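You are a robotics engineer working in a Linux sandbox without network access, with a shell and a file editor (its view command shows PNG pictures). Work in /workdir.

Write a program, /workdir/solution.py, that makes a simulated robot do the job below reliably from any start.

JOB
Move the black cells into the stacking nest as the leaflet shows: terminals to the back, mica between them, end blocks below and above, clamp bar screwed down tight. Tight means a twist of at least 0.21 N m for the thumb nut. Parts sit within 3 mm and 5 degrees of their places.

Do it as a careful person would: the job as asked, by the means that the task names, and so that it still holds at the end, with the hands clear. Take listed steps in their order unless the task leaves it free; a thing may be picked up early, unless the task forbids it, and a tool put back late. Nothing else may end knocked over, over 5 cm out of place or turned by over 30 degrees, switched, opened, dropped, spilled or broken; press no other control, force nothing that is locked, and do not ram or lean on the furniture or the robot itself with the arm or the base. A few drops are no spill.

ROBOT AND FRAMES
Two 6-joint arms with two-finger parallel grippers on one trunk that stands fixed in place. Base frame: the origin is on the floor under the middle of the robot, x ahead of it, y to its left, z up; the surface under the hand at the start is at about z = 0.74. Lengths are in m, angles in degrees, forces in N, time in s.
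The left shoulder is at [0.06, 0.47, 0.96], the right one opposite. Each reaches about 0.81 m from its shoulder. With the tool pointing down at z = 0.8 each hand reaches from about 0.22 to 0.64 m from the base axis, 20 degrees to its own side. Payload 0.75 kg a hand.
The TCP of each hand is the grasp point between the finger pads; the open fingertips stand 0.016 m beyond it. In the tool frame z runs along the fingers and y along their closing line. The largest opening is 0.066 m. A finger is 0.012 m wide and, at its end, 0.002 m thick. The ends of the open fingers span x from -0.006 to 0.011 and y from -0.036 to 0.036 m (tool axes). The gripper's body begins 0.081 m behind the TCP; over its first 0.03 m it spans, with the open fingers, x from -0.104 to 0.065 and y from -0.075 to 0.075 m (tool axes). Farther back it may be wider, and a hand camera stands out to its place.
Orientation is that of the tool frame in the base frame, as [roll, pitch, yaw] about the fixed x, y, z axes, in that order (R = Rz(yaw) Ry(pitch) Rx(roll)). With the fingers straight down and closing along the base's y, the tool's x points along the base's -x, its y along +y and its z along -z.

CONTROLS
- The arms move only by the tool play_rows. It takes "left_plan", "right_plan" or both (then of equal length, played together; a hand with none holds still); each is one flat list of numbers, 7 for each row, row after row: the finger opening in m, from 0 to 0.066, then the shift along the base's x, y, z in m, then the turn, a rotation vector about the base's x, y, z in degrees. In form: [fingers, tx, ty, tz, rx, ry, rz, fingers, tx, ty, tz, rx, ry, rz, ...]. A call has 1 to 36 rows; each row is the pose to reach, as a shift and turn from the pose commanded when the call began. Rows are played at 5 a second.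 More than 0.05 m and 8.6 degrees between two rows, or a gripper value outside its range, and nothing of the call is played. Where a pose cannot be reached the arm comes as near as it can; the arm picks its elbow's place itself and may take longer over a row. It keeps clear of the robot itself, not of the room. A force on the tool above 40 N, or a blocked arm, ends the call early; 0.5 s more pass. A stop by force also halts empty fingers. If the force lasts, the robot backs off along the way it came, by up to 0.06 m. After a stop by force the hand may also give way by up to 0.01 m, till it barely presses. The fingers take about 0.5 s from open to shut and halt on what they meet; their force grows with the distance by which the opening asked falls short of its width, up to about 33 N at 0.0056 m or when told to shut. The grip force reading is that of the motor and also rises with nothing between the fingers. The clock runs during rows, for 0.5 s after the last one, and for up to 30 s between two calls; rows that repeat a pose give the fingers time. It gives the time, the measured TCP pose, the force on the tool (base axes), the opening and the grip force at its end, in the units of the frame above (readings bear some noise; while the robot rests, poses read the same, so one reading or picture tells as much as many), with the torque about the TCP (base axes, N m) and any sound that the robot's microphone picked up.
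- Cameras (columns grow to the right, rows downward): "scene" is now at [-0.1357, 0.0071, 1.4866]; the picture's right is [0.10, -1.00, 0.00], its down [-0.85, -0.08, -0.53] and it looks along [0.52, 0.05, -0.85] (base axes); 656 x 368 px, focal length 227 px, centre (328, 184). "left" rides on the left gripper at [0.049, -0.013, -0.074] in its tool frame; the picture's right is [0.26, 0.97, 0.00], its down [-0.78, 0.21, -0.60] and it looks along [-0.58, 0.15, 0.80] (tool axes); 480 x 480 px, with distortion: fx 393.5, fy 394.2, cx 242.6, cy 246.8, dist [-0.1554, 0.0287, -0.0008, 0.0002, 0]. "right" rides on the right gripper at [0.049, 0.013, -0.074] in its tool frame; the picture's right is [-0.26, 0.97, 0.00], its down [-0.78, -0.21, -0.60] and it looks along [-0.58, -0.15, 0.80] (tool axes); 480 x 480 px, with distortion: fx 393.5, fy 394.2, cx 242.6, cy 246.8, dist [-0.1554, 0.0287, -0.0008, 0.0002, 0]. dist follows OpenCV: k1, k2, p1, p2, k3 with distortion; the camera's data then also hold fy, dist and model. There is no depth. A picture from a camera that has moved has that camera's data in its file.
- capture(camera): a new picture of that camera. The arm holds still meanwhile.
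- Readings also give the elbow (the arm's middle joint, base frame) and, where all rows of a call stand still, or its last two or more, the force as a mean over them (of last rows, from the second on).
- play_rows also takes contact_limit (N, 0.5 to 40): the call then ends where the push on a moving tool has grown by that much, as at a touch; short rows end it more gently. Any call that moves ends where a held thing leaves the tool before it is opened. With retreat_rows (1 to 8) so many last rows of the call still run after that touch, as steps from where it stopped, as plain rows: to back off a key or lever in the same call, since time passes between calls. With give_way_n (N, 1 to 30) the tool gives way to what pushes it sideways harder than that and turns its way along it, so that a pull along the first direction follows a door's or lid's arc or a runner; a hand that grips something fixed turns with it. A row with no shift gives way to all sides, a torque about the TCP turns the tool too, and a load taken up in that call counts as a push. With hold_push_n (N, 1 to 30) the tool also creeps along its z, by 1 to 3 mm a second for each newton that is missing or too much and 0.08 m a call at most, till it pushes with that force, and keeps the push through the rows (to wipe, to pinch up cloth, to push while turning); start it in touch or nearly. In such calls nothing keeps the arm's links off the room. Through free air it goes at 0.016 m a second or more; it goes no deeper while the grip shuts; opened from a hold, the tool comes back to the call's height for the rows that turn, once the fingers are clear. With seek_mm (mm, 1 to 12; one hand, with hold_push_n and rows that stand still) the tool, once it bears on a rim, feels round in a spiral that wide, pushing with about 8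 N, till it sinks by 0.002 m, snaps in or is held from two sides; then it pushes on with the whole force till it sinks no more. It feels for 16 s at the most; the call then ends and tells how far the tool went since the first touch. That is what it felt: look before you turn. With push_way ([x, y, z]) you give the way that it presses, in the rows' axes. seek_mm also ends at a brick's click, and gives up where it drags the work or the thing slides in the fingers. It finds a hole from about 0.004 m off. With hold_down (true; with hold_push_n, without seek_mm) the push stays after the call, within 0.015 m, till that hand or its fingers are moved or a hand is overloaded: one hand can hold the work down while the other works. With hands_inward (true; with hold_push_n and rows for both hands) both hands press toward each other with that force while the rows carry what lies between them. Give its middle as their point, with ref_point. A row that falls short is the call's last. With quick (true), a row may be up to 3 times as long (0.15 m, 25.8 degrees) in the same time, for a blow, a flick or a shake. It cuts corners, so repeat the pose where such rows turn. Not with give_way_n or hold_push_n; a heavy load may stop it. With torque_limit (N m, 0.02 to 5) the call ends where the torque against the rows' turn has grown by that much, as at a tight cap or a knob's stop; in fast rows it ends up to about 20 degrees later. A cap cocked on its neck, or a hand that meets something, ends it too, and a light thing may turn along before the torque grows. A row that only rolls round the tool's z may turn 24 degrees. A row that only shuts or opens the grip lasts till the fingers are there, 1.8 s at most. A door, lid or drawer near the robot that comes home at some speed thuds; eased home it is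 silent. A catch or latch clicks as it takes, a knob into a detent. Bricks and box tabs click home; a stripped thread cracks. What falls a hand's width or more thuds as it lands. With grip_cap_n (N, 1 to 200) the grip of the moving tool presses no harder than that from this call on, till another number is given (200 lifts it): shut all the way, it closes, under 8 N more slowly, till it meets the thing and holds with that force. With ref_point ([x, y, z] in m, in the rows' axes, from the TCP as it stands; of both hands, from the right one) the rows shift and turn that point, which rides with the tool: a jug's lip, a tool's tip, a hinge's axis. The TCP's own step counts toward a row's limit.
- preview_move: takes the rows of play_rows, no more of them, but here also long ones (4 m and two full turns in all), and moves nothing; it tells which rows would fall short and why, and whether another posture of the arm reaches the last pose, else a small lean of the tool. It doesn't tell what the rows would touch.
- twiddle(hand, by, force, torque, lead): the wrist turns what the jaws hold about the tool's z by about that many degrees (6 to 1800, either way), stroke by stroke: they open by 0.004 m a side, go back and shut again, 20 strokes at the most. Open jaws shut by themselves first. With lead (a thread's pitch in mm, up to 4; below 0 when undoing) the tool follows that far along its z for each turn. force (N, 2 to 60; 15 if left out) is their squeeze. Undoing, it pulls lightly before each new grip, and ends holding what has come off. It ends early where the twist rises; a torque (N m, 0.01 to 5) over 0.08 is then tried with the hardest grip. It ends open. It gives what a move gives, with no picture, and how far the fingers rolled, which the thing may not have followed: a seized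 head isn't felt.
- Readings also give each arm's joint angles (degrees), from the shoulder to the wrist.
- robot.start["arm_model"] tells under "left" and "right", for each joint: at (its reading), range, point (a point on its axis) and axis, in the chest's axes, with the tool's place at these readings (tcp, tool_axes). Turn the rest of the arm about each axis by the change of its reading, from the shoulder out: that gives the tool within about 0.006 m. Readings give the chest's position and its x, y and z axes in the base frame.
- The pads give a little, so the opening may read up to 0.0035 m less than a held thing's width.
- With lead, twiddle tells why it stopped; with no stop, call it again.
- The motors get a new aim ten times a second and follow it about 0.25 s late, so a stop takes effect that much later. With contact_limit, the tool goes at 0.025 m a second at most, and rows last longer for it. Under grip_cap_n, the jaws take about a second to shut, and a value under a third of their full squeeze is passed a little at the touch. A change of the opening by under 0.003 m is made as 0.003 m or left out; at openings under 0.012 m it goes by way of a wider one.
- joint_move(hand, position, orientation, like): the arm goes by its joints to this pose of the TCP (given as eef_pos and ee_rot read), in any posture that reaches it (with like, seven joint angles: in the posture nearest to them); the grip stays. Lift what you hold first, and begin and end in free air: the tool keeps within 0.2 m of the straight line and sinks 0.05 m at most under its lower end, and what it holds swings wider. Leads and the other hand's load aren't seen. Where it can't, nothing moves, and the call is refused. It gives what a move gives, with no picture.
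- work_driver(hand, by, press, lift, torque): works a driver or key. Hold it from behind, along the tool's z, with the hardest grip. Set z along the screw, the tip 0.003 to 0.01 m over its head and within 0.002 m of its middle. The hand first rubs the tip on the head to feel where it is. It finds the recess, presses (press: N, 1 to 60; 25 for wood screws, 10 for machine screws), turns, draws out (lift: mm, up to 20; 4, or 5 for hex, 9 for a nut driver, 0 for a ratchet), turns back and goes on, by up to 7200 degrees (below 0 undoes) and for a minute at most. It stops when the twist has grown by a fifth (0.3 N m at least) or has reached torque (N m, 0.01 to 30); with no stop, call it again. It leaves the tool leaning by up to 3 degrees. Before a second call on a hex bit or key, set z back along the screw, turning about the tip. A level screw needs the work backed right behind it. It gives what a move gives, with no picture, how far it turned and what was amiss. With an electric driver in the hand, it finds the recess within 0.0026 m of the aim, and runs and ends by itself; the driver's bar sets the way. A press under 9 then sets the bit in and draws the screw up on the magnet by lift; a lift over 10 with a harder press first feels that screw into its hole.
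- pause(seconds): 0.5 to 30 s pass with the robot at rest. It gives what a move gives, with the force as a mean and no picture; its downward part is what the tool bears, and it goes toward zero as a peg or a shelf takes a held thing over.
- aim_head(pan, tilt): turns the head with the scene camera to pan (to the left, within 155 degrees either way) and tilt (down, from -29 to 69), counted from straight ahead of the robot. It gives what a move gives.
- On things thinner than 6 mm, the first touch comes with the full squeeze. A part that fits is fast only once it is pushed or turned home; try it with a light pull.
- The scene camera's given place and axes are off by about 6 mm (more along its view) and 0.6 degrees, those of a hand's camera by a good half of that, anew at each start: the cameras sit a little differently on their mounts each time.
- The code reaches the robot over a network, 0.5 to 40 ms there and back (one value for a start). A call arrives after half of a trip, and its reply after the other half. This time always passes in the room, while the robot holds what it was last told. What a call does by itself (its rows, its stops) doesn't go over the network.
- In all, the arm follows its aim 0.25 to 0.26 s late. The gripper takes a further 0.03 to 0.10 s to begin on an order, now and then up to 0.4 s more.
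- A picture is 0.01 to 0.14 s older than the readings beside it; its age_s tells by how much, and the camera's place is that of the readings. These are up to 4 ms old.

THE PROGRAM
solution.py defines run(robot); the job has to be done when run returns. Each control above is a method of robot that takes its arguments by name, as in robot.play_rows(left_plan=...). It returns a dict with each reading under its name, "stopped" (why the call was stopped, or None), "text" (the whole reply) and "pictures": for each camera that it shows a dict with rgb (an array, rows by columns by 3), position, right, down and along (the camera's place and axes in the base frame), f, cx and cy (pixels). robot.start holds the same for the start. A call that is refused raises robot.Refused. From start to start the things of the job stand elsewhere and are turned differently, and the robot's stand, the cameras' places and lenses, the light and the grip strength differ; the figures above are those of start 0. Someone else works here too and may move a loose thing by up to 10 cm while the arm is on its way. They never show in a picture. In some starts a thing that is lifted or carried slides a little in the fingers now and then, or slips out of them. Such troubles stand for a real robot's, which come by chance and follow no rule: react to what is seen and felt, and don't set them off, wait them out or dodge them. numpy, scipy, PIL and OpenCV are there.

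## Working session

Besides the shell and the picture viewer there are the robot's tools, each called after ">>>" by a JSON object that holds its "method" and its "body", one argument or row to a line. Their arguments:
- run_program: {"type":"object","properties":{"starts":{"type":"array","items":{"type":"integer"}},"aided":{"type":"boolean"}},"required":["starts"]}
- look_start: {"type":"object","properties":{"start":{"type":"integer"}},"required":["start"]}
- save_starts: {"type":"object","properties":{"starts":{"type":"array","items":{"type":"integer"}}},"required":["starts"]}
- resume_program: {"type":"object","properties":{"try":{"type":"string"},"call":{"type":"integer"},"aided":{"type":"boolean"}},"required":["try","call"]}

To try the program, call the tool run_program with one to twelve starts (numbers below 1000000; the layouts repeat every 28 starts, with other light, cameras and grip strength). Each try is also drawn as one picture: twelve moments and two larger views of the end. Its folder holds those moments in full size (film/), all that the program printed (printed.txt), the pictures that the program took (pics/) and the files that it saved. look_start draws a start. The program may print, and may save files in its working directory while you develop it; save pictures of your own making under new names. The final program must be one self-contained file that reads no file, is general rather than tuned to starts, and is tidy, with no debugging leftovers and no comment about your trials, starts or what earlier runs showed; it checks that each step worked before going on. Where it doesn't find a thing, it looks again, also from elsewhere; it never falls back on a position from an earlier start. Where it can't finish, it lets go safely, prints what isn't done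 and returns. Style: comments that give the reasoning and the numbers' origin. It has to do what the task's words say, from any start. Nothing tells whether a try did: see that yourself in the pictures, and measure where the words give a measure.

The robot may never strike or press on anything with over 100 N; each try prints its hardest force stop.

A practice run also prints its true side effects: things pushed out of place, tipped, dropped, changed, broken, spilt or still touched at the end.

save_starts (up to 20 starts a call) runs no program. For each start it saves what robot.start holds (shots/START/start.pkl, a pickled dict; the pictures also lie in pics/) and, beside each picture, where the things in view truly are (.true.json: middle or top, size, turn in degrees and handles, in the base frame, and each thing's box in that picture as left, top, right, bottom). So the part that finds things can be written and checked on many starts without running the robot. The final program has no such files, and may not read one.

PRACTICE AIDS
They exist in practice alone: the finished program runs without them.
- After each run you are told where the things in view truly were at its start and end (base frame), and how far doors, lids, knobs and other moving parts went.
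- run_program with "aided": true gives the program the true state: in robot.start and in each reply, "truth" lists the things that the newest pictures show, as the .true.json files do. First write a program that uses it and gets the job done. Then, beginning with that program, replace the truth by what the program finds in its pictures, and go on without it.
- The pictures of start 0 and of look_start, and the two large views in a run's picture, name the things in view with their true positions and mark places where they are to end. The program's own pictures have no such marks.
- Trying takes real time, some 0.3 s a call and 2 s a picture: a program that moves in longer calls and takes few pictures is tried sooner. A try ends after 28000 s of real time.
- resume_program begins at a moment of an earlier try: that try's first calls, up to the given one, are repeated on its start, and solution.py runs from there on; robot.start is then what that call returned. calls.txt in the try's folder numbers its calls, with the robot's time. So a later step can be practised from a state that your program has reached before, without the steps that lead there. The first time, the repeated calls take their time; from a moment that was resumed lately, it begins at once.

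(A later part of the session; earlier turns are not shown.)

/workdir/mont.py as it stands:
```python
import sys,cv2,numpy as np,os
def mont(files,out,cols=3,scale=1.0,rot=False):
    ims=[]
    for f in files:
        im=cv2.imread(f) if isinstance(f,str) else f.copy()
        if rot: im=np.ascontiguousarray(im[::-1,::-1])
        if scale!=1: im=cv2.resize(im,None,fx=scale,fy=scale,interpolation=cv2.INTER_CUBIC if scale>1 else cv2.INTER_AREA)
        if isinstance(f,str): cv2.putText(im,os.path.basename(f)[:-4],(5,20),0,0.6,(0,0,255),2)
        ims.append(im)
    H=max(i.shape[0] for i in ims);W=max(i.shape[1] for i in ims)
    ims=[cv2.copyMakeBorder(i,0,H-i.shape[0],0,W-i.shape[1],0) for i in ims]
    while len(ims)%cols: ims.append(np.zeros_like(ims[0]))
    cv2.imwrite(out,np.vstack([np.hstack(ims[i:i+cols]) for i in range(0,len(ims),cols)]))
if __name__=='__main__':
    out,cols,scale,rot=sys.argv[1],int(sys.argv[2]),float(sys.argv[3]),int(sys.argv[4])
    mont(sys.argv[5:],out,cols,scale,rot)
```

```bash
cd /workdir && cat src/d_reach.py src/g_plan.py
```

```text
# ---------------------------------------------------------------------------
# Reach and room. An arm's six angles are: swing of the shoulder, slope of the
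# upper arm from the vertical, bend of the elbow, and the wrist's roll, pitch and
# roll. Lengths and ranges are those of robot.start["arm_model"].
# ---------------------------------------------------------------------------
UPPER_ARM, FOREARM, HAND = 0.3059, 0.3, 0.1997
LOWEST = np.array([-150, -60, 11, -172, 15, -172])      # the controller straightens the elbow to 10 degrees only
HIGHEST = np.array([150, 81.2, 150, 172, 123, 172])
SPARE = np.array([5, 1, 4, 5, 5, 5])                    # what a plan leaves of each range for corrections


def turns(axis, degrees):
    """Rotation matrices about one axis for an array of angles."""
    c, s = np.cos(np.radians(np.ravel(degrees))), np.sin(np.radians(np.ravel(degrees)))
    i, j = {"x": (1, 2), "y": (2, 0), "z": (0, 1)}[axis]
    R = np.tile(np.eye(3), (len(c), 1, 1))
    R[:, i, i], R[:, i, j], R[:, j, i], R[:, j, j] = c, -s, s, c
    return R


def poses(p, R):
    T = np.tile(np.eye(4), (len(R), 1, 1))
    T[:, :3, :3], T[:, :3, 3] = R, p
    return T


def forward(shoulder, q):
    """For rows of angles: poses of the tool, of the link before its roll, and of the forearm at the wrist."""
    q = np.atleast_2d(q)
    swing = turns("z", q[:, 0])
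    fore = swing @ turns("y", q[:, 1] + q[:, 2])
    wrist = shoulder + UPPER_ARM * (swing @ turns("y", q[:, 1]))[:, :, 2] + FOREARM * fore[:, :, 2]
    fore = fore @ turns("z", q[:, 3])
    link = fore @ turns("y", q[:, 4])
    tcp = wrist + HAND * link[:, :, 2]
    return poses(tcp, link @ turns("z", q[:, 5])), poses(tcp, link), poses(wrist, fore)


def backward(shoulder, T, straightest=0.0):
    """Rows of angles for tool poses, elbow up. Where the elbow would be straighter than asked, the tool falls short."""
    T = np.reshape(T, (-1, 4, 4))
    w = T[:, :3, 3] - HAND * T[:, :3, 2] - shoulder
    bend = np.arccos(np.clip(((w ** 2).sum(1) - UPPER_ARM ** 2 - FOREARM ** 2) / (2 * UPPER_ARM * FOREARM), -1, 1))
    bend = np.maximum(bend, np.radians(straightest))
    slope = (np.arctan2(np.hypot(w[:, 0], w[:, 1]), w[:, 2])
             - np.arctan2(FOREARM * np.sin(bend), UPPER_ARM + FOREARM * np.cos(bend)))
    q = np.degrees([np.arctan2(w[:, 1], w[:, 0]), slope, bend])
    M = (turns("z", q[0]) @ turns("y", q[1] + q[2])).transpose(0, 2, 1) @ T[:, :3, :3]
    wrist = [np.arctan2(M[:, 1, 2], M[:, 0, 2]), np.arccos(np.clip(M[:, 2, 2], -1, 1)), np.arctan2(M[:, 2, 1], -M[:, 2, 0])]
    return np.vstack([q, np.degrees(wrist)]).T


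class Boxes:
    """Boxes for the check of room: their poses and half sizes."""

    def __init__(self, T=(), half=()):
        self.T, self.half = np.reshape(T, (-1, 4, 4)), np.reshape(half, (-1, 3))

    @classmethod
    def of(cls, *ranges):
        """From ranges of x, y and z in mm."""
        ranges = np.array(ranges, float) * MM
        return cls([pose(r.mean(1)) for r in ranges], abs(ranges[:, :, 1] - ranges[:, :, 0]) / 2)

    def at(self, T):
        return Boxes(T @ self.T, self.half)

    def __add__(self, other):
        return Boxes(np.concatenate([self.T, other.T]), np.concatenate([self.half, other.half]))

    def widened(self, margin):
        return Boxes(self.T, self.half + (margin, margin, 0))

    def top(self, points):
        """The height of the highest box over or under each point."""
        top = np.full(points.shape[:-1], -1.0)
        for T, half in zip(self.T, self.half):
            local, up = (points - T[:3, 3]) @ T[:3, :3], T[2, :3] + 1e-9
            ends = (np.sign(up) * half - local) / up, (-np.sign(up) * half - local) / up
            leave, enter = ends[0].min(-1), ends[1].max(-1)
            top = np.where(enter < leave, np.maximum(top, points[..., 2] + leave), top)
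        return top


def gaps(T, moving, fixed, far=0.03):
    """The least distance, up to far, between boxes carried to each pose T and fixed ones; below 0 they overlap."""
    A = (np.reshape(T, (-1, 1, 4, 4)) @ moving.T)
    least = np.full(len(A), far)
    if not len(fixed.T):
        return least
    span_a = (abs(A[..., :3, :3]) @ moving.half[:, :, None])[..., 0]
    span_b = (abs(fixed.T[:, :3, :3]) @ fixed.half[:, :, None])[..., 0]
    near = np.ones(A.shape[:2] + (len(fixed.T),), bool)
    for k in range(3):
        near &= abs(A[:, :, None, k, 3] - fixed.T[:, k, 3]) < span_a[:, :, None, k] + span_b[:, k] + far
    n, i, j = np.nonzero(near)
    # Two boxes are apart along one of 15 axes: their own, and those across an edge of each.
    back = A[n, i, :3, :3].transpose(0, 2, 1)
    R, t = back @ fixed.T[j, :3, :3], back @ (fixed.T[j, :3, 3:] - A[n, i, :3, 3:])
    theirs = R.transpose(0, 2, 1)
    across = np.cross(np.eye(3)[:, None], theirs[:, None]).reshape(-1, 9, 3)
    axes = np.concatenate([np.broadcast_to(np.eye(3), R.shape), theirs, across], 1)
    apart = (abs(axes @ t) - abs(axes) @ moving.half[i, :, None] - abs(axes @ R) @ fixed.half[j, :, None])[..., 0]
    length = np.linalg.norm(axes, axis=2)
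    np.minimum.at(least, n, np.where(length > 1e-3, apart / (length + 1e-9), -1).max(1, initial=-1))
    return least


def finger_boxes(opening):
    """The fingers in the tool's frame, without their last 6 mm: those are meant to come close to things."""
    half = opening / 2 / MM
    steps = (((-4, 11), (1, 6), (0, 10)), ((-9, 14), (2, 12), (-12, 0)), ((-16, 18), (3, 20), (-27, -12)),
             ((-25, 25), (5, 26), (-50, -27)), ((-19, 19), (5, 26), (-72, -50)))
    return Boxes.of(*((x, (s * (half + y[0]), s * (half + y[1])), z) for x, y, z in steps for s in (-1, 1)))


def body_boxes(side):
    """The rest of the hand in its tool frame, as the other hand's camera measured it."""
    body = Boxes.of(((-19, 19), (-75, 75), (-97, -72)), ((-37, 14), (-15, 15), (-135, -72)),
                    ((19, 50), (-side * 20, -side * 6), (-90, -78)))
    housing = Boxes.of(((-24, 45), (-23, 23), (-13, 13))).at(shift(-85 * MM, 0, -113 * MM) @ turn("y", 25))
    camera = Boxes.of(((-8, 8), (-side * 26, -side * 3), (-8, 8))).at(shift(54 * MM, 0, -80 * MM) @ turn("y", -36))
    return body + housing + camera


def fixture_boxes():
    """The bench and what stands fixed on it."""
    ranges = [((-600, 600), (-900, 900), (-50, 0)), ((-69, 69), (-121, 123), (0, 9)),
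              ((-152, 129), (123, 462), (0, 9)), ((-55, 55), (-117, 117), (0, 22))]
    for sx, sy in itertools.product((-1, 1), repeat=2):
        ranges += [((sx * 27, sx * 38.5), (sy * 63.4, sy * 80), (22, 151)), ((sx * 16.4, sx * 27), (sy * 74.7, sy * 80), (22, 151)),
                   ((sx * 38, sx * 52), (sy * 69, sy * 74), (22, 70))]
    for y in (-97, 97):
        ranges += [((-8, 8), (y - 8.5, y + 8.5), (22, 145)), ((-4, 4), (y - 4, y + 4), (145, 171))]
    ranges += [((-119, 105), (y + s * inner, y + s * 80), (0, top))
               for y in (207, 380) for s in (-1, 1) for inner, top in ((53, 16), (76, 20))]
    ranges += [((-170, 145), (y - 4.5, y + 4.5), (0, 10)) for y in RAILS]
    return Boxes.of(*ranges)


FIXTURE_BOXES = fixture_boxes()
DECK = Boxes.of(((-300, 178), (-600, 600), (0, 838)))   # the robot's own body, as far as preview_move keeps the hands off it
LINK_BOXES = Boxes.of(((-34, 13), (-15, 15), (-168, -132)), ((-34, 2), (-25, 25), (-168, -132)),
                      ((-20, 13), (-25, 25), (-215, -168)))
FOREARM_BOXES = Boxes.of(((-19, 19), (-24, 24), (-300, 15)))
TIP = np.array([4, 0, 15.7]) * MM       # between the fingers' ends, in the tool's frame


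# ---------------------------------------------------------------------------
# Planning: which arm takes which part how, and whether it has to lay it down on
# the way, for the other arm or for a better grip. Each choice has a cost; one
# more lift costs LIFT, and what can't be done costs infinitely much.
# ---------------------------------------------------------------------------
LIFT = 1.2
HOVER = 30 * MM                         # the hand comes straight down from this far above
TURNS = {"cell": [0], "mica": [0, 180], "block": [0, 180], "bar": [0, 180], "nut": range(0, 360, 15)}
LEANS = range(-57, 58, 3)
FALL = 56 * MM                          # the most that a slab is left to slide down between the guides
# A slab's greatest tilt about its long axis, at the guides' rim and low down. A thick slab gets
# wider as it tilts: a block then catches on the rim, and a cell wedges from 9 degrees on.
MOST_TILT = {"cell": (4, 6), "block": (4, 10), "mica": (14, 14)}
DEPTH = {"cell": -4 * MM, "block": -4 * MM, "mica": -4 * MM, "bar": -2 * MM, "nut": 0.0}   # of the finger ends


def jaws_for(kind):
    """The opening that passes a part's sides; a cell's terminals stand out by 4 mm."""
    return min(0.066, SIZE[kind][0] + 16 * MM)


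def make_grips(kind, yaws, leans, alongs, tilts=(0,), skews=(0,), rises=(0,)):
    """Poses of the tool in a part's frame, and their costs.

    A lean about the closing line keeps the pads flat on the part's sides; tilt and skew don't."""
    yaw, lean, along, tilt, skew, rise = np.array(list(itertools.product(yaws, leans, alongs, tilts, skews, rises)), float).T
    down = np.array([[0, 1, 0], [1, 0, 0], [0, 0, -1.0]])
    R = turns("z", skew) @ turns("y", tilt) @ turns("z", yaw) @ turns("x", -lean) @ down
    depth = DEPTH[kind] + rise * MM - SIZE[kind][0] / 2 * np.tan(np.radians(abs(tilt)))
    weight = 0.1 if kind == "mica" else 0.6             # a heavy part held off its middle may swing down
    cost = weight * (along / 50) ** 2 + 0.3 * (lean / 45) ** 2 + 0.3 * abs(tilt) + 0.15 * abs(skew) * (kind != "nut")
    across = 2 * MM * (abs(along) > 15) * (kind == "cell")     # over a terminal a cell's middle is that much farther back
    return poses(np.c_[across, along * MM, depth] - R @ TIP, R), cost


def squared(grips):
    """The grips that come out of these when the pads have turned the part square to them."""
    R = grips[:, :3, :3]
    axis = np.cross(R[:, :, 1], np.c_[np.sign(R[:, 0, 1]), np.zeros((len(R), 2))])
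    R = Rotation.from_rotvec(axis / np.sinc(np.arcsin(np.linalg.norm(axis, axis=1)) / np.pi)[:, None]).as_matrix() @ R
    return poses(grips[:, :3, 3] + (grips[:, :3, :3] - R) @ TIP, R)


def grips_for(kind, awkward=False):
    if kind == "nut":
        if awkward:
            return make_grips(kind, (0, 180), LEANS, [0], (-8, -4, 0, 4, 8), range(0, 180, 4), (0, 3.5))
        return make_grips(kind, (0, 180), LEANS, [0], [0], range(0, 180, 6))
    if awkward:
        return make_grips(kind, (0, 180), range(-60, 61, 5), range(-60, 61, 15), range(-20, 21, 5), np.linspace(-27, 27, 9))
    return make_grips(kind, (0, 180), LEANS, range(-60, 61, 6))


def tip_corners(opening):
    return np.array([(x * MM, s * opening / 2, TIP[2], 1) for s in (-1, 1) for x in (-1, 4, 9)]).T


def strain(bench, arm, T, obstacles, opening):
    """The cost of tool poses: it rises as the elbow gets straight or the room gets tight."""
    q = arm.angles(T)
    cost = np.full(len(q), np.inf)
    some = np.flatnonzero(((q > LOWEST + SPARE) & (q < HIGHEST - SPARE)).all(1))
    for chunk in np.array_split(some, len(some) // 1000 + 1):
        if len(chunk):
            room = bench.room(arm, q[chunk], obstacles, opening, far=10 * MM)
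            short = np.maximum([(10 * MM - room) / (7 * MM), (32 - q[chunk, 2]) / 15, (q[chunk, 1] - 73) / 8], 0)
            cost[chunk] = np.where(room > 2.5 * MM, (short ** 2).sum(0), np.inf)
    return cost


def reach_for(bench, arm, part, T, grips):
    """The costs of holding a part that lies at T by these grips, and the tool's poses.

    Where the finger ends would meet what is under them, the tool stays that much higher."""
    tools, cost = T @ grips, np.full(len(grips), np.inf)
    some = np.flatnonzero(arm.angles(tools)[:, 2] > LOWEST[2])
    if not len(some):
        return cost, tools
    obstacles, opening = bench.obstacles(part), jaws_for(part.kind)
    ends = (tools[some] @ np.c_[tip_corners(opening + 3 * MM), tip_corners(part.size[0])])[:, :3].transpose(0, 2, 1)
    lift = np.maximum((obstacles.widened(3 * MM).top(ends) - ends[..., 2]).max(1), 0)
    tools[some, 2, 3] += lift
    # How far the higher finger reaches down the part's side.
    heights = (inv(T) @ tools[some] @ tip_corners(part.size[0]))[:, 2].reshape(-1, 2, 3)
    bite = part.size[2] / 2 - (0.75 * heights.min(2) + 0.25 * heights.max(2)).max(1)
    some, bite = some[bite > 1.5 * MM], bite[bite > 1.5 * MM]
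    enough = min(8 * MM, part.size[2] + 2 * MM)
    cost[some] = 3 * np.maximum(1 - bite / enough, 0) ** 2 + np.maximum(
        *(strain(bench, arm, raised(tools[some], h), obstacles, opening) for h in (0, HOVER)))
    return cost, tools


class Plan:
    """The ways by which a part gets to its seat, the pose in which it is to end."""

    def __init__(self, bench, kind, seat):
        self.bench, self.kind, self.seat = bench, kind, seat
        self.grips, self.effort = grips_for(kind)
        self.direct, self.spot_costs = {}, {}
        for arm in bench.arms:
            # A grip comes out some millimetres and degrees off, so its neighbours' costs count too.
            cost = self.to_seat(arm, self.grips)[0]
            worst = maximum_filter(cost.reshape(2, len(LEANS), -1), (1, 3, 3)).ravel()
            self.direct[arm] = 0.5 * cost + 0.5 * np.minimum(worst, cost + 2 * LIFT)

    def to_seat(self, arm, grips):
        """For each grip: the cost of lowering the part to its seat, its angles on the way, and the height where it is let go.

        Where the arm doesn't reach all the way down, a slab goes between the guides at a slant, which leans the hand
        toward its shoulder: tilted, or sloping along its length. It slides down the last bit."""
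        best, angles, falls = np.full(len(grips), np.inf), np.zeros((len(grips), 5)), np.zeros(len(grips))
        slopes, shares = ((0, 8, 16), (0, 0.5, 1)) if len(grips) > 1 else (range(-8, 17, 4), (0, 0.25, 0.5, 0.75, 1))
        slants = [(-share * MOST_TILT[self.kind][0], -arm.side * high, -share * MOST_TILT[self.kind][1], -arm.side * low)
                  for share in shares for low, high in itertools.combinations_with_replacement(slopes, 2) if self.kind in STACK]
        for group in ([(0, 0, 0, 0)], slants):
            ways = np.array([(*slant, yaw) for slant in group for yaw in TURNS[self.kind]], float).reshape(-1, 5)
            n, way = np.divmod(np.arange(len(grips) * len(ways)), max(len(ways), 1))
            cost, fall = self.lowering(arm, grips[n], ways[way], best[n])
            for k in np.argsort(cost)[:np.isfinite(cost).sum()][::-1]:
                best[n[k]], angles[n[k]], falls[n[k]] = cost[k], ways[way[k]], fall[k]
        return best, angles, falls

    def over_seat(self, angles, height):
        """The part's poses at a height over its seat, for rows of tilt and slope at the rim, the same low down, and yaw."""
        angles = np.atleast_2d(angles)
        share = np.clip(1 + (self.seat[2, 3] + height - BENCH_Z - GUIDE_TOP) / (55 * MM), 0, 1)
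        tilt, slope = (share * angles[:, :2] + (1 - share) * angles[:, 2:4]).T
        # The lower end of a sloping slab comes in first; it keeps farther from its guides, as it is out of the camera's sight.
        return self.seat @ poses(np.outer(share * slope, (0, 0.15 * MM, 0)) + (0, 0, height),
                                 turns("x", slope) @ turns("y", tilt) @ turns("z", angles[:, 4]))

    def lowering(self, arm, grips, angles, bound):
        """The cost, where it is under the bound, and the part's last height, for rows of a grip and the part's angles."""
        size, slab = SIZE[self.kind], self.kind in STACK
        obstacles, opening = self.bench.obstacles(*self.bench.loose()), size[0] + 10 * MM
        # Where the camera looks flatter than 30 degrees, the part hides the nest from it.
        sight = (self.over_seat(angles, 1.0) @ grips @ arm.mount)[:, 2, 2]
        awkward = (np.clip((np.degrees(np.arccos(-sight)) - 60) / 14, 0, 1.4) ** 2
                   + abs(angles[:, :4]) @ (0.03, 0.02, 0.03 + 8 * size[2], 0.04) + 0.3 * angles[:, :4].any(1))
        best, worst, falls = np.full(len(grips), np.inf), np.zeros(len(grips)), np.zeros(len(grips))
        some, most = np.flatnonzero(awkward < bound), FALL * slab
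        entry = self.bench.T[2, 3] + (GUIDE_TOP if slab else STUD_TOP) + size[2] / 2 + 10 * MM - self.seat[2, 3]
        for height in np.r_[np.arange(entry, most + 5 * MM, -12 * MM), np.arange(most, -MM, -4 * MM)] + MM:
            if not len(some):
                break
            T = self.over_seat(angles[some], height)
            ends = inv(self.seat) @ T @ grips[some] @ tip_corners(size[0])
            lift, squeeze = np.zeros((2, len(some)))
            if slab:                    # corners and finger ends stay above the layer beneath, the fingers between the guides
                lowest = np.minimum(height - abs(T[:, 2, :3]) @ size / 2, ends[:, 2].min(1))
                lift, room = np.maximum(MM - size[2] / 2 - lowest, 0), GUIDE_Y - abs(ends[:, 1]).max(1)
                squeeze = np.where(room > 4 * MM, np.maximum((12 * MM - room) / (6 * MM), 0) ** 2, np.inf)
            T[:, 2, 3] += lift
            # A hand that rubs on a guide is worse than some more millimetres of sliding.
            worst[some] = np.maximum(worst[some], 2.5 * strain(self.bench, arm, T @ grips[some], obstacles, opening) + squeeze)
            fall = (height + lift - MM) / (25 * MM)
            cost = worst[some] + awkward[some] + fall + fall ** 2
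            better = (cost < np.minimum(best, bound)[some]) & (height < most + 2 * MM)
            best[some[better]], falls[some[better]] = cost[better], (height + lift)[better]
            some = some[(worst[some] + awkward[some] < np.minimum(best, bound)[some]) & (lift < MM / 10)]
        return best, falls

    def spots(self, part):
        """Free places to lay the part down, and the costs from there on."""
        if part not in self.spot_costs:
            places = [(-110, y, 0) for y in (-50, 0, 40)] + [(-185, y, 0) for y in range(-120, 301, 30)]
            if self.kind != "nut":
                places += [(x, y, 16) for x, y in POCKETS] + [(x, y, 10) for x in range(-140, 61, 40) for y in (-195, -210, -385)]
            places = [(self.bench.T @ shift(*np.array(place) * MM), None) for place in places]
            if self.kind in STACK:      # the clamp bar lies where both hands reach; it makes a stand, though a narrow one
                places += [(upright(bar.T) @ shift(0, y * MM, bar.size[2] / 2), bar) for y in (-80, -40, 0, 36)
                           for bar in self.bench.loose("bar") if bar.T[2, 2] > 0.999 and bar.T[2, 3] < BENCH_Z + 10 * MM]
            self.spot_costs[part] = []
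            for T, stand in places:
                T = raised(T, part.size[2] / 2)
                if gaps(T, part.boxes, self.bench.obstacles(part, stand, fixed=False))[0] < (22 if self.kind == "nut" else 7) * MM:
                    continue
                for yaw in (0, 180) if self.kind == "cell" else (0,):
                    costs = [np.inf]
                    for arm, direct in self.direct.items():
                        some = np.flatnonzero(np.isfinite(direct))
                        some = some[np.argsort(direct[some] + self.effort[some])[:300]]
                        if len(some):
                            there = reach_for(self.bench, arm, part, T @ turn("z", yaw), self.grips[some])[0]
                            costs.append((there + direct[some] + self.effort[some]).min())
                    if np.isfinite(min(costs)):
                        cost = LIFT + min(costs) + (stand is not None)
                        self.spot_costs[part] += [(cost, T @ turn("z", yaw + t)) for t in TURNS[self.kind]]
            self.spot_costs[part].sort(key=lambda spot: spot[0])
        return self.spot_costs[part]

    def to_spot(self, arm, part, grips):
        """For each grip: the cost of the way through the best place to lay the part down, and the tool's pose there."""
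        best, tools = np.full(len(grips), np.inf), np.tile(np.eye(4), (len(grips), 1, 1))
        for onward, T in self.spots(part):
            some = np.flatnonzero(best > onward + 0.3)
            if len(some):
                cost, there = reach_for(self.bench, arm, part, T, grips[some])
                better = cost + onward < best[some]
                best[some[better]], tools[some[better]] = cost[better] + onward, there[better]
        return best, tools

    def choose(self, parts, arms, near=None):
        """The cheapest way to begin: (cost, part, arm, grip).

        Detours and awkward grips are only looked at where nothing cheaper is left. near: the tool's pose, if it is there already."""
        best = (np.inf, None, None, None)
        for least, awkward, detour in ((0, False, False), (LIFT + 0.3, False, True), (LIFT + 1.5, True, True)):
            for part, arm in itertools.product(parts, arms):
                if best[0] < least:
                    return best
                grips, effort = grips_for(self.kind, True) if awkward else (self.grips, self.effort)
                cost, tools = reach_for(self.bench, arm, part, part.T, grips)
                cost += effort
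                if near is not None:
                    cost += 2 * np.linalg.norm(tools[:, :3, :3] - near[:3, :3], axis=(1, 2))
                if detour:
                    cost[np.argsort(cost)[200:]] = np.inf
                    some = np.flatnonzero(np.isfinite(cost))
                    if len(some):
                        held = grips[some] if self.kind == "nut" else squared(grips[some])
                        cost[some] += np.minimum(self.to_spot(arm, part, held)[0], self.to_seat(arm, held)[0])
                else:
                    cost += self.direct[arm]
                if cost.min() < best[0]:
                    best = (cost.min(), part, arm, grips[cost.argmin()])
        return best
```

```bash
cd /workdir && cat src/g_find.py && cat debug.py
```

```text
# ---------------------------------------------------------------------------
# Finding the fixture and the parts.
# ---------------------------------------------------------------------------
WANTED = {"cell": 6, "mica": 5, "block": 2, "bar": 1, "nut": 2}
MADE_OF = {"cell": ("black", "red"), "mica": ("tan",), "block": ("metal", "grey", "white"), "bar": ("orange",),
           "nut": ("black",)}
MAP_STEP = 3 * MM
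MAP = np.stack(np.meshgrid(np.arange(-0.25, 0.36, MAP_STEP), np.arange(-0.6, 0.6, MAP_STEP), indexing="ij"), -1)
HEAD_DOUBT = np.diag(spread(6, 0.6) ** 2)               # how far off the head camera's given pose is


def find_fixture(picture):
    """The bench frame, from the head camera's picture; None if the fixture doesn't show."""
    best = (-np.inf, None)
    for x, y in itertools.product(np.arange(0.36, 0.62, 0.05), np.arange(-0.25, 0.26, 0.05)):
        fixture = Thing(BENCH + FIXTURE, shift(x, y, BENCH_Z), spread([50, 50, 0.1], [0.01, 0.01, 10]))
        view = View(picture, [fixture], picture.T, np.eye(4), HEAD_DOUBT / 100)
        best = max(best, (view.search(40, range(-9, 10, 3), fixture, width=6), view), key=lambda pair: pair[0])
    view = best[1].fit().fit()
    return view.things[0].T if view.things[0].share > 0.35 else None


def from_above(bench, view, height):
    """Maps of the bench at a height: the stuff that is seen, the stuff that is foreseen, and what is in sight."""
    picture = view.picture
    X = apply(inv(view.tool @ view.mount) @ bench.T, np.dstack([MAP, np.full(MAP.shape[:2], height)]))
    uv = picture.pixel(X)
    in_sight = picture.inside(uv) & (X[..., 2] > 0)
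    seen, foreseen = np.zeros((2,) + in_sight.shape, int)
    seen[in_sight] = picture.stuffs()[tuple(np.round(uv[in_sight]).astype(int).T[::-1])]
    depth, foreseen[in_sight], _ = view.cast(uv[in_sight])
    in_sight[in_sight] = depth > X[in_sight, 2] - 25 * MM
    return seen, foreseen, in_sight


def find_backdrop(bench, view):
    """Boxes for what stands behind the fixture, such as the leaflet: it begins where the green bench ends for long."""
    seen, _, in_sight = from_above(bench, view, 0.0)
    covered = cv2.blur(np.where(in_sight, seen != STUFF["green"], 0.5).astype(np.float32), (9, 1))
    boxes, depth = Boxes(), round(0.09 / MAP_STEP)      # deeper than any part that lies there
    first = np.searchsorted(MAP[:, 0, 0], 0.14)
    for j in range(0, MAP.shape[1], 10):
        feet = [i for i in range(first, len(MAP) - depth) if covered[i, j] > 0.8 and covered[i:i + depth, j].mean() > 0.9]
        if feet:                        # the leaflet leans back by some 30 degrees; 20 are reckoned with
            boxes += Boxes.of(((0, 60), (-20, 20), (0, 320))).at(shift(*MAP[feet[0], j]) @ turn("y", 20))
    return boxes


def likely_places(kind, maps):
    """Where the maps show a patch of the kind's size and colour that nothing known accounts for: x, y and heading."""
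    def mean(image, patch):
        return cv2.filter2D(image.astype(np.float32), -1, patch / patch.sum(), borderType=cv2.BORDER_CONSTANT)

    seen, foreseen, in_sight = maps
    own = [STUFF[name] for name in MADE_OF[kind]]
    evidence = np.where(np.isin(seen, own), 1.0 - np.isin(foreseen, own), -1.0) * in_sight
    count = int(np.hypot(*SIZE[kind][:2]) / 2 / MAP_STEP) + 7
    offsets = np.stack(np.meshgrid(*[np.arange(-count, count + 1) * MAP_STEP] * 2, indexing="ij"), -1)
    yaws, scores = range(0, 180, 180 if kind == "nut" else 5), []
    for yaw in yaws:
        local = abs(offsets @ turn("z", yaw)[:2, :2])
        beyond = np.hypot(*local.T) - SIZE[kind][0] / 2 if kind == "nut" else (local - SIZE[kind][:2] / 2).max(-1)
        inside, ring = beyond < -MM, (beyond > 9 * MM) & (beyond < 18 * MM)
        label = 1.0
        if kind == "cell":              # two black ends with the bright label between them
            inside &= local[..., 1] > 42 * MM
            label = mean(seen == STUFF["metal"], (local < (12 * MM, 28 * MM)).all(-1))
        scores.append(mean(evidence, inside) - 1.5 * mean(evidence > 0, ring) + label - 1)
    # Beyond these bounds are the bench's dark front edge and the next table.
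    score = np.where((MAP[..., 0] > -0.22) & (abs(MAP[..., 1]) < 0.5), np.max(scores, 0), -1)
    yaw = np.array(yaws)[np.argmax(scores, 0)]
    for _ in range(WANTED[kind] + 4):
        best = np.unravel_index(score.argmax(), score.shape)
        if score[best] < (-0.15 if kind == "cell" else 0.2):   # cells lie close together, which lowers their scores
            return
        say('  candidate', kind, MAP[best] * 1000, yaw[best], round(float(score[best]), 2))  # DEV
        yield (*MAP[best], yaw[best])
        local = abs((MAP - MAP[best]) @ turn("z", yaw[best])[:2, :2])
        score[(local < 0.8 * SIZE[kind][:2]).all(-1)] = -1


def missing(bench):
    return [kind for kind, count in WANTED.items() if sum(part.kind == kind for part in bench.parts) < count]


def terminals_first(view, T):
    """A cell's pose, turned round if its red terminal shows at the other side."""
    ways = [T, T @ turn("z", 180)]
    tab = np.array([(x, y, 7) for x in (19, 22, 25) for y in (34, 42, 50)]) * MM
    uv = np.array([view.picture.pixel(apply(inv(view.tool @ view.mount) @ way, tab)) for way in ways])
    redness = pick(view.picture.colour, uv)[..., 1].mean(1)
    return ways[int(redness[1] > redness[0] + 0.15)]


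def discover(bench, view, level):
    """Add the missing parts that the view shows lying about that high over the bench."""
    for kind in missing(bench):
        eye, top = (view.tool @ view.mount)[:3, 3], level + SIZE[kind][2]
        for x, y, yaw in likely_places(kind, from_above(bench, view, top)):
            part, T = Part(kind, None, ROUGHLY), bench.T @ shift(x, y, top) @ turn("z", yaw)
            sight = T[:3, 3] - eye
            for _ in range(2):          # along the line of sight to the height at which it rests
                part.T = bench.resting(part, T)
                T[:3, 3] += sight * np.clip(part.T[2, 3] + part.size[2] / 2 - T[2, 3], -0.012, 0.012) / sight[2]
            if abs(part.T[2, 3] + part.size[2] / 2 - T[2, 3]) > 12 * MM:
                continue
            view.things.insert(0, Thing(SOLIDS[kind], part.T))
            bench.match(view, 0, [(T, ROUGHLY) for T in bench.ways_to_lie(part, part.T)], 20)
            thing = view.things[0]
            say('    fit', thing.matched, thing.seen, rel(bench, thing.T))  # DEV
            if thing.share > 0.45 and gaps(thing.T, part.boxes, bench.obstacles())[0] > -6 * MM:
                part.T = thing.T = thing.expected = terminals_first(view, thing.T) if kind == "cell" else thing.T
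                bench.parts.append(part)
                if kind not in missing(bench):
                    break
            else:
                view.things.pop(0)


def head_view(bench, picture):
    """Fit the head camera's view, and forget the parts that it clearly doesn't show in their places."""
    things = [Thing(SOLIDS[part.kind], part.T) for part in bench.parts]
    view = View(picture, things + [Thing(BENCH + FIXTURE, bench.T)], picture.T, np.eye(4), HEAD_DOUBT)
    view.search(16)
    view.fit()
    for part, thing in list(zip(bench.parts, things)):
        say('  head', part.kind, rel(bench, part.T), thing.matched, thing.seen)  # DEV
        if not bench.in_the_nest(part) and thing.seen > 20 and thing.share < 0.5:
            bench.parts.remove(part)
            view.things.remove(thing)
    return view


def find_bench(bench):
    """Find the fixture with the head camera, and measure each hand's camera and each arm's errors against it."""
    for arm in bench.arms:
        bench.park(arm)
    for pan, tilt in ((0, 50), (15, 62), (-15, 40)):
        bench.robot.aim_head(pan=pan, tilt=tilt)
        picture = Picture(bench.robot.capture(camera="scene")["pictures"]["scene"])
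        T = find_fixture(picture)
        if T is not None:
            break
    else:
        raise Trouble("the stacking nest isn't to be seen")
    bench.T = T
    view = head_view(bench, picture)
    for _ in range(2):                  # parts hide edges of the fixture, so the first fit, without them, is a little off
        bench.parts, view.things = [], view.fit().things[-1:]
        bench.backdrop = find_backdrop(bench, view)
        discover(bench, view, 8 * MM)
    bench.T = upright(picture.T @ inv(view.tool) @ T)
    bench.T[2, 3] = BENCH_Z
    for part in bench.parts:
        part.T = bench.T @ inv(T) @ part.T
    debug_view(bench, None, view, None)  # DEV
    for arm in bench.arms[::-1]:
        bench.go_and_see(arm, apply(bench.T, (-0.05, 0.18 * arm.side, 0)), calibrate=True)


def look_closely(bench, part):
    """Look at a part with the nearer hand's camera, else with the other's. Returns whether it is there."""
    point = part.T[:3, 3]
    arms = sorted(bench.arms, key=lambda arm: np.linalg.norm(point - arm.shoulder))
    return any(bench.go_and_see(arm, point, part) and part.share > 0.45 for arm in arms)


def confirm(bench):
    """Look closely at each part that is only roughly known, and forget those that aren't there or are known twice."""
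    for part in sorted(bench.loose(), key=lambda part: -part.T[1, 3]):
        if np.array_equal(part.sd, ROUGHLY) and not (
                look_closely(bench, part) and gaps(part.T, part.boxes, bench.obstacles(part, fixed=False))[0] > -6 * MM):
            say('not confirmed', part.kind, rel(bench, part.T))  # DEV
            bench.parts.remove(part)


def find_parts(bench, anew):
    """Find the missing parts, with the hands' cameras what the head camera doesn't show. anew: doubt all that is loose."""
    # A part that has slipped may also lie in the nest or across the guides.
    levels = [8 * MM, max([part.T[2, 3] + part.size[2] / 2 - BENCH_Z for part in bench.parts if part.placed] + [NEST_FLOOR]),
              GUIDE_TOP]
    for part in bench.loose() if anew else ():
        part.sd = ROUGHLY
    for n in range(2):                  # only what a close look has shown to be gone is searched for
        if missing(bench) if n else anew:
            for arm in bench.arms:
                bench.park(arm)
            view = head_view(bench, Picture(bench.robot.capture(camera="scene")["pictures"]["scene"]))
            for level in levels:
                discover(bench, view, level)
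            debug_view(bench, None, view, None)  # DEV
        confirm(bench)
    left, right = bench.arms
    for arm, x, y in ((left, 110, 0), (left, 100, 300), (left, -120, 300), (left, -120, 50),
                      (right, 110, -50), (right, 100, -300), (right, -120, -300), (right, -120, 0)):
        view = missing(bench) and bench.go_and_see(arm, apply(bench.T, (x * MM, y * MM, 0)))
        for level in levels if view else ():
            discover(bench, view, level)
        confirm(bench)
    say('missing', missing(bench))  # DEV


# ---- development aids (not part of the final program) ----
import pickle, time, os
np.set_printoptions(linewidth=200, suppress=True, precision=1)
LOG, SHOTS, SLID, RESUME, VERBOSE = [], [], [], None, False
def STOP(B): return max(a.reply['t'] for a in B.arms) > 2600
KIND = {'black cell': 'cell', 'mica strip': 'mica', 'end block': 'block', 'clamp bar': 'bar', 'thumb nut': 'nut'}
def truthpose(t):
    T = pose(t['centre']) @ turn('z', t['yaw'] + 90)
    if t['name'] == 'black cell': T = T @ shift(x=-0.002)
    if t['name'] == 'mica strip': T[2, 3] += 0.0005
    return T
def overlay(v, sc=1.0, gamma=0.7):
    im = (255 * (np.clip(v.picture.rgb[:, :, ::-1], 0, 255) / 255) ** gamma).astype(np.uint8)
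    im = cv2.resize(im, None, fx=sc, fy=sc, interpolation=cv2.INTER_CUBIC)
    m = v.outlines(step=5.0)
    if len(m['uv']):
        tg, sure = v.find_edges(m, 3); ok = (np.linalg.norm(tg - m['uv'], axis=1) < 1.5) & (sure > 0.15)
        for p, o in zip((m['uv'] + .5) * sc - .5, ok): cv2.circle(im, (int(p[0] * 16), int(p[1] * 16)), 14, (255, 0, 0) if o else (255, 0, 255), -1, cv2.LINE_AA, 4)
    return np.ascontiguousarray(im[::-1, ::-1]) if v.picture.size[0] == v.picture.size[1] else im
def u(step): return step / spread(1, 1)
def rel(B, T): return u(between(np.eye(4), inv(B.T) @ T))[:3].tolist().__class__(np.r_[(inv(B.T) @ T)[:3, 3] * 1000, Rotation.from_matrix((inv(B.T) @ T)[:3, :3]).as_euler('xyz', degrees=True)].round(1).tolist())
def describe(T, tool):
    G = inv(T) @ tool; a = Rotation.from_matrix(G[:3, :3] @ np.array([[0, 1, 0], [1, 0, 0], [0, 0, -1.]])).as_euler('xyz', degrees=True); tip = apply(G, TIP) * 1000
    return f'lean{-a[0]:.1f} tilt{a[1]:.1f} yaw{a[2]:.1f} x{tip[0]:.1f} al{tip[1]:.1f} d{tip[2]:.1f}'
def force(arm): return f"F{arm.reply[arm.name + '_contact_force']} T{arm.reply[arm.name + '_torque']} {arm.reply['stopped'] or ''}"
def say(*a): print('   ', *a, flush=True)
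def debug_view(bench, arm, view, f):
    n = len(SHOTS); SHOTS.append(dict(arm=arm and arm.name, tool=view.tool, expected=view.expected, mount=view.mount, doubt=view.doubt, calls=getattr(bench.robot, 'calls', 0),
                                      things=[(t.T, t.expected, t.sd, t.rides, t.seen, t.matched) for t in view.things]))
    fx = view.things[-1]
    print(f"  look{n} c{getattr(bench.robot, 'calls', 0)} {arm.name if arm else 'scene'} fix {fx.matched}/{fx.seen} d={u(between(view.expected, view.tool))}", *([f"| {f.matched}/{f.seen} d={u(between(f.expected, f.T))}"] if f else []))
    if os.getcwd() == '/workdir': return
    im = overlay(view); cv2.putText(im, str(n), (5, 25), 0, 0.8, (0, 0, 255), 2)
    cv2.imwrite(f'v{n:03d}.jpg', im, [cv2.IMWRITE_JPEG_QUALITY, 85])
def dump():
    pickle.dump((LOG, SHOTS, BEFORE), open('log.pkl', 'wb'))
class Counting:
    def __init__(s, robot): s.robot, s.calls, s.start, s.Refused = robot, 0, robot.start, robot.Refused; s.truth = []
    def __getattr__(s, name):
        if name.startswith('__'): raise AttributeError(name)
        def call(**kw):
            s.calls += 1; r = getattr(s.robot, name)(**kw); s.last = r
            if name == 'capture' and 'truth' in r:
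                TT = r['truth']; TT = TT['things'] if isinstance(TT, dict) else TT
                s.truth = [t for t in s.truth if t['centre'] not in [o['centre'] for o in TT]] + TT
            if 'sound' in r or 'heard' in r: print('  SOUND', r.get('sound'), r.get('heard'))
            return r
        return call
def state(B):
    strip = lambda o: {k: v for k, v in vars(o).items() if k not in ('robot', 'reply', 'held')}
    return pickle.dumps(dict(T=B.T, back=(B.backdrop.T, B.backdrop.half), calls=B.robot.calls, arms=[strip(a) for a in B.arms], held=[B.parts.index(a.held) if a.held else None for a in B.arms], parts=[vars(p) for p in B.parts]))
BEFORE = []
def debug_before(B, arm, focus, unsure, calibrate): BEFORE.append((len(SHOTS), state(B), B.arms.index(arm), focus and B.parts.index(focus), unsure, calibrate))
def checkpoint(B, tag):
    c = B.robot.calls
    open(f'ck{c}.pkl', 'wb').write(state(B)); dump()
    print(f'CHECKPOINT {tag} call {c} t={B.arms[0].reply.get("t")},{B.arms[1].reply.get("t")} cpu={time.process_time():.0f}', flush=True)
def restore(robot, path):
    d = pickle.loads(open(path, 'rb').read() if isinstance(path, str) else path); B = Bench.__new__(Bench); B.robot = robot; B.T = d['T']; B.backdrop = Boxes(*d['back']); robot.calls = d['calls']; robot.last = robot.start
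    B.parts, B.arms = [], []
    for v in d['parts']: p = Part.__new__(Part); vars(p).update(v); B.parts.append(p)
    for v, h in zip(d['arms'], d['held']):
        a = Arm.__new__(Arm); vars(a).update(v); a.robot = robot; a.held = None if h is None else B.parts[h]; B.arms.append(a)
        if a.name + '_eef_pos' in robot.start: a.note(robot.start)
    return B
def setup(robot):
    B = Bench(robot); TT = robot.start['truth']; TT = TT['things'] if isinstance(TT, dict) else TT
    c = np.array([t['centre'] for t in TT if t['name'] == 'black cell']).mean(0)
    B.T = shift(round(c[0] + 0.007, 2), round(c[1] - 0.2935, 2), 0.74)
    B.parts = [Part(KIND[t['name']], truthpose(t), ROUGHLY) for t in TT]
    for p, t in zip(B.parts, TT):
        if t['tilt'] > 1: p.T = B.resting(p, p.T)
    return B
```

View /workdir/runs/038_start80/film.png

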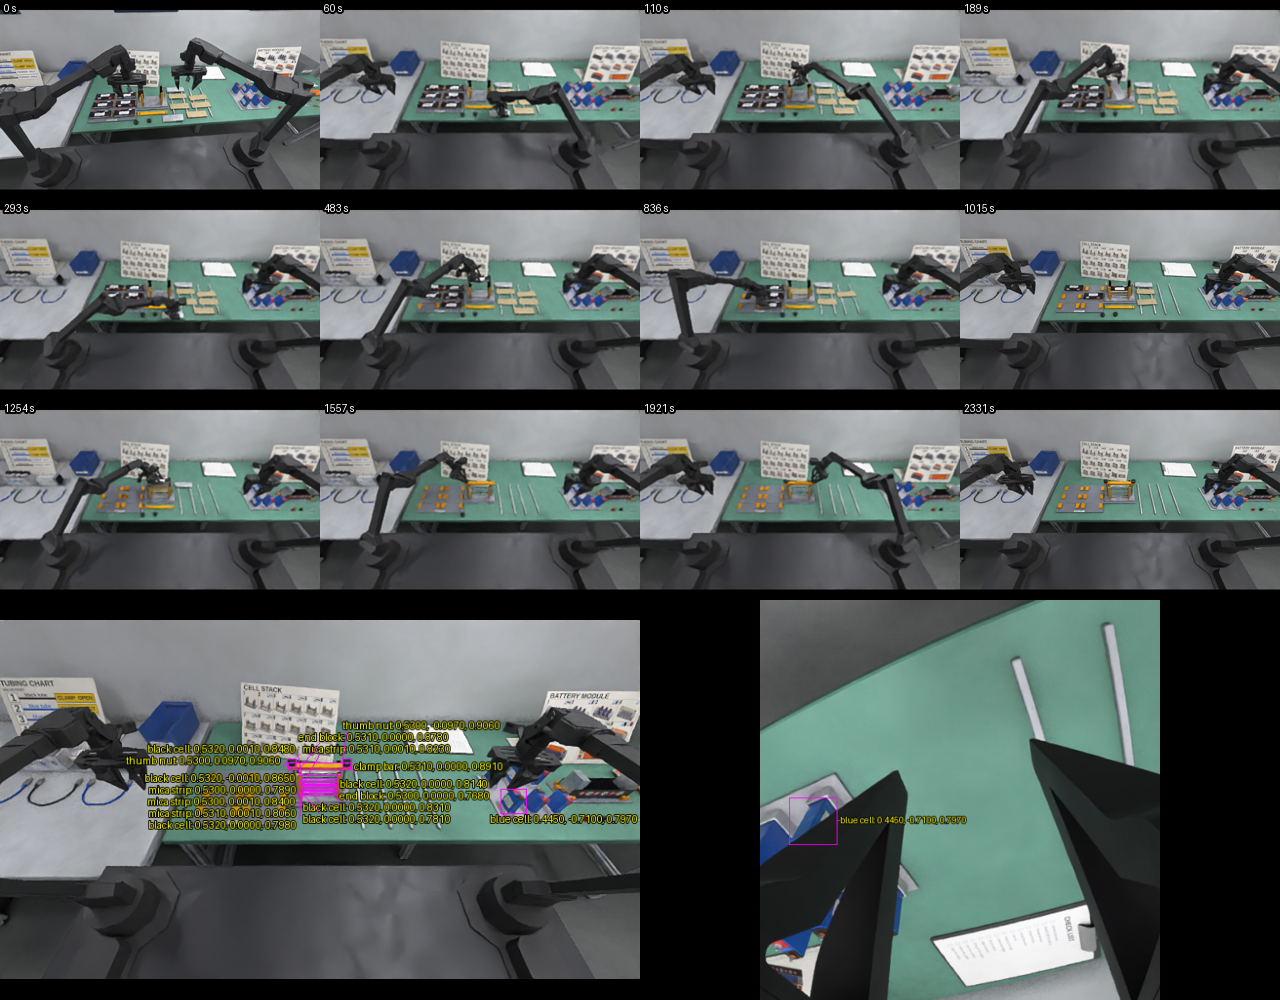

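```bash
cd /workdir && python3 mont.py tmp/m.png 4 0.9 0 runs/038_start80/v00{7,8,9}.jpg runs/038_start80/v01{0,3,4}.jpg runs/038_start80/v02{2,3}.jpg; sed -n '230,262p' runs/038_start80/printed.txt | grep -v "head " | cut -c1-200
```

```text
CHECKPOINT 0 call 172 t=349.0,355.7 cpu=92
  look52 c176 left fix 110/145 d=[-0.7 -0.9  2.6 -0.1  0.3  0. ] | 77/78 d=[-0.3  5.6 -0.6  0.7 -0.3  0.5]
    take block left lean30.0 tilt0.0 yaw0.0 x0.0 al-48.0 d-2.2 off [ 3.7  8.2 31.   8.8  0.7  0.7]
  look53 c179 left fix 80/126 d=[ 0.4 -0.2  0.2  0.1 -0.1 -0. ] | 96/102 d=[ 0.7 -0.2  0.2  0.2  0.2 -0.4]
    take block left lean30.0 tilt0.0 yaw0.0 x0.0 al-48.0 d-2.3 off [ 1.8  0.  19.4  0.2  0.4  0.3]
  look54 c181 left fix 86/125 d=[ 0.2 -0.   0.   0.  -0.  -0. ] | 97/102 d=[ 0.2 -0.1  0.1  0.2  0.1  0. ]
    take block left lean30.0 tilt0.0 yaw0.0 x0.0 al-48.0 d-2.3 off [ 1.4  0.4 19.2  0.2  0.4  0.2]
    at grip [ 0.3 -0.8  1.4 -0.   0.1 -0.1] touch True F[-3.3, 7.1, 8.1] T[0.02, 0.11, -0.07] 
    opening 0.0515 29.1
  look55 c188 left fix 72/87 d=[ 0.2  0.4  0.1 -0.   0.  -0. ] | 126/136 d=[-0.1 -0.5 -0.1 -0.4 -0.4 -0.7]
    held lean29.6 tilt-0.0 yaw-0.8 x-0.1 al-48.8 d-1.4 at [-161.9, -70.5, 36.6, 1.3, 0.6, 1.1] 0.0515
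    to seat 7.9 [ -4. -16. -10.  -8.   0.] fall 16
  look56 c190 left fix 66/69 d=[ 0.2  1.   0.9  0.  -0.2 -0.2] | 60/64 d=[ 0.1 -0.   0.1  0.  -0.  -0. ]
    held lean29.6 tilt-0.0 yaw-0.8 x-0.1 al-48.8 d-1.3 at [2.2, 3.3, 188.1, -15.4, -4.1, 0.9] 0.0515
  look57 c194 left fix 60/65 d=[ 0.2  0.8  0.9  0.  -0.1 -0. ] | 68/73 d=[-0.3  0.1 -0.5  0.1  0.5  0.2]
    held lean30.1 tilt-0.0 yaw-0.6 x-0.0 al-48.8 d-1.5 at [-0.9, 0.0, 184.9, -15.0, -3.5, 0.6] 0.0515
  look58 c197 left fix 56/57 d=[ 0.2  0.4  0.8 -0.   0.   0. ] | 44/60 d=[ 0.  -0.1  0.  -0.6  1.2 -0.9]
    held lean31.2 tilt-0.0 yaw-1.7 x-0.8 al-48.8 d-0.4 at [0.0, -2.6, 183.5, -14.8, -3.2, 2.4] 0.0515
  look59 c201 left fix 43/43 d=[ 0.1  0.6 -0.1  0.1  0.1  0. ] | 41/53 d=[-0.2 -0.  -0.3 -0.   0.6 -0. ]
    held lean31.8 tilt-0.0 yaw-1.7 x-0.9 al-48.8 d-0.2 at [-0.5, -1.9, 186.4, -15.2, -3.4, 1.4] 0.0515
      lower [-0.6 -0.2 -2.6  0.3  0.5  0.1] F[-3.1, 2.5, -0.6] T[-0.14, 0.06, 0.09] 
      lower [ 0.8  1.7 -2.4 -0.1  0.7  0.9] F[3.5, -4.2, 0.5] T[0.04, 0.16, 0.22] 
  look60 c204 left fix 87/110 d=[-0.  -0.1  0.2  0.1  0.  -0.1] | 94/112 d=[-1.3  0.   1.3 -0.1 -1.1  0.4]
    held lean30.7 tilt0.3 yaw-1.4 x-0.6 al-47.0 d-0.8 at [0.8, -1.6, 123.2, -13.5, -6.3, 2.2] 0.0515
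    entered 14 12 [ 0.8 -0.6 -2.5 -1.1  0.2  0.6]
      lower [-0.6 -1.9  5.8 -0.5  1.   1. ] F[-0.7, 0.4, 1.2] T[0.12, 0.15, 0.3] 
      lower [ 0.3  0.1  3.6 -0.5  0.9  0.9] F[0.2, 1.5, 3.5] T[0.22, 0.26, 0.17] 
      lower [-0.2 -0.3  0.  -0.1  0.4  0.7] F[-5.3, 4.8, 2.6] T[0.16, 0.36, 0.22] 
    release [0.7, -2.7, 43.4, -9.3, -9.8, 1.8] F[-5.3, 4.8, 2.6] T[0.16, 0.36, 0.22]  room [3.5] [-41.1  75.8  30.3 -34.1  44.1  66.9]
  look61 c210 left fix 388/436 d=[-1.  -2.6 -2.5 -0.2  0.1 -0. ] | 30/32 d=[-0.1 -0.7 -1.  -0.   0.4 -0.4]
    rests [-0.1, -0.7, 27.0, -0.0, 0.4, -0.4] 0.81
CHECKPOINT 1 call 211 t=422.7,368.9 cpu=108
  look62 c213 left fix 105/113 d=[-1.3 -0.1 -1.4 -0.2  0.3 -0. ] | 323/360 d=[ 0.6 -1.2 -0.4 -0.2 -3.7 -0.2]
```

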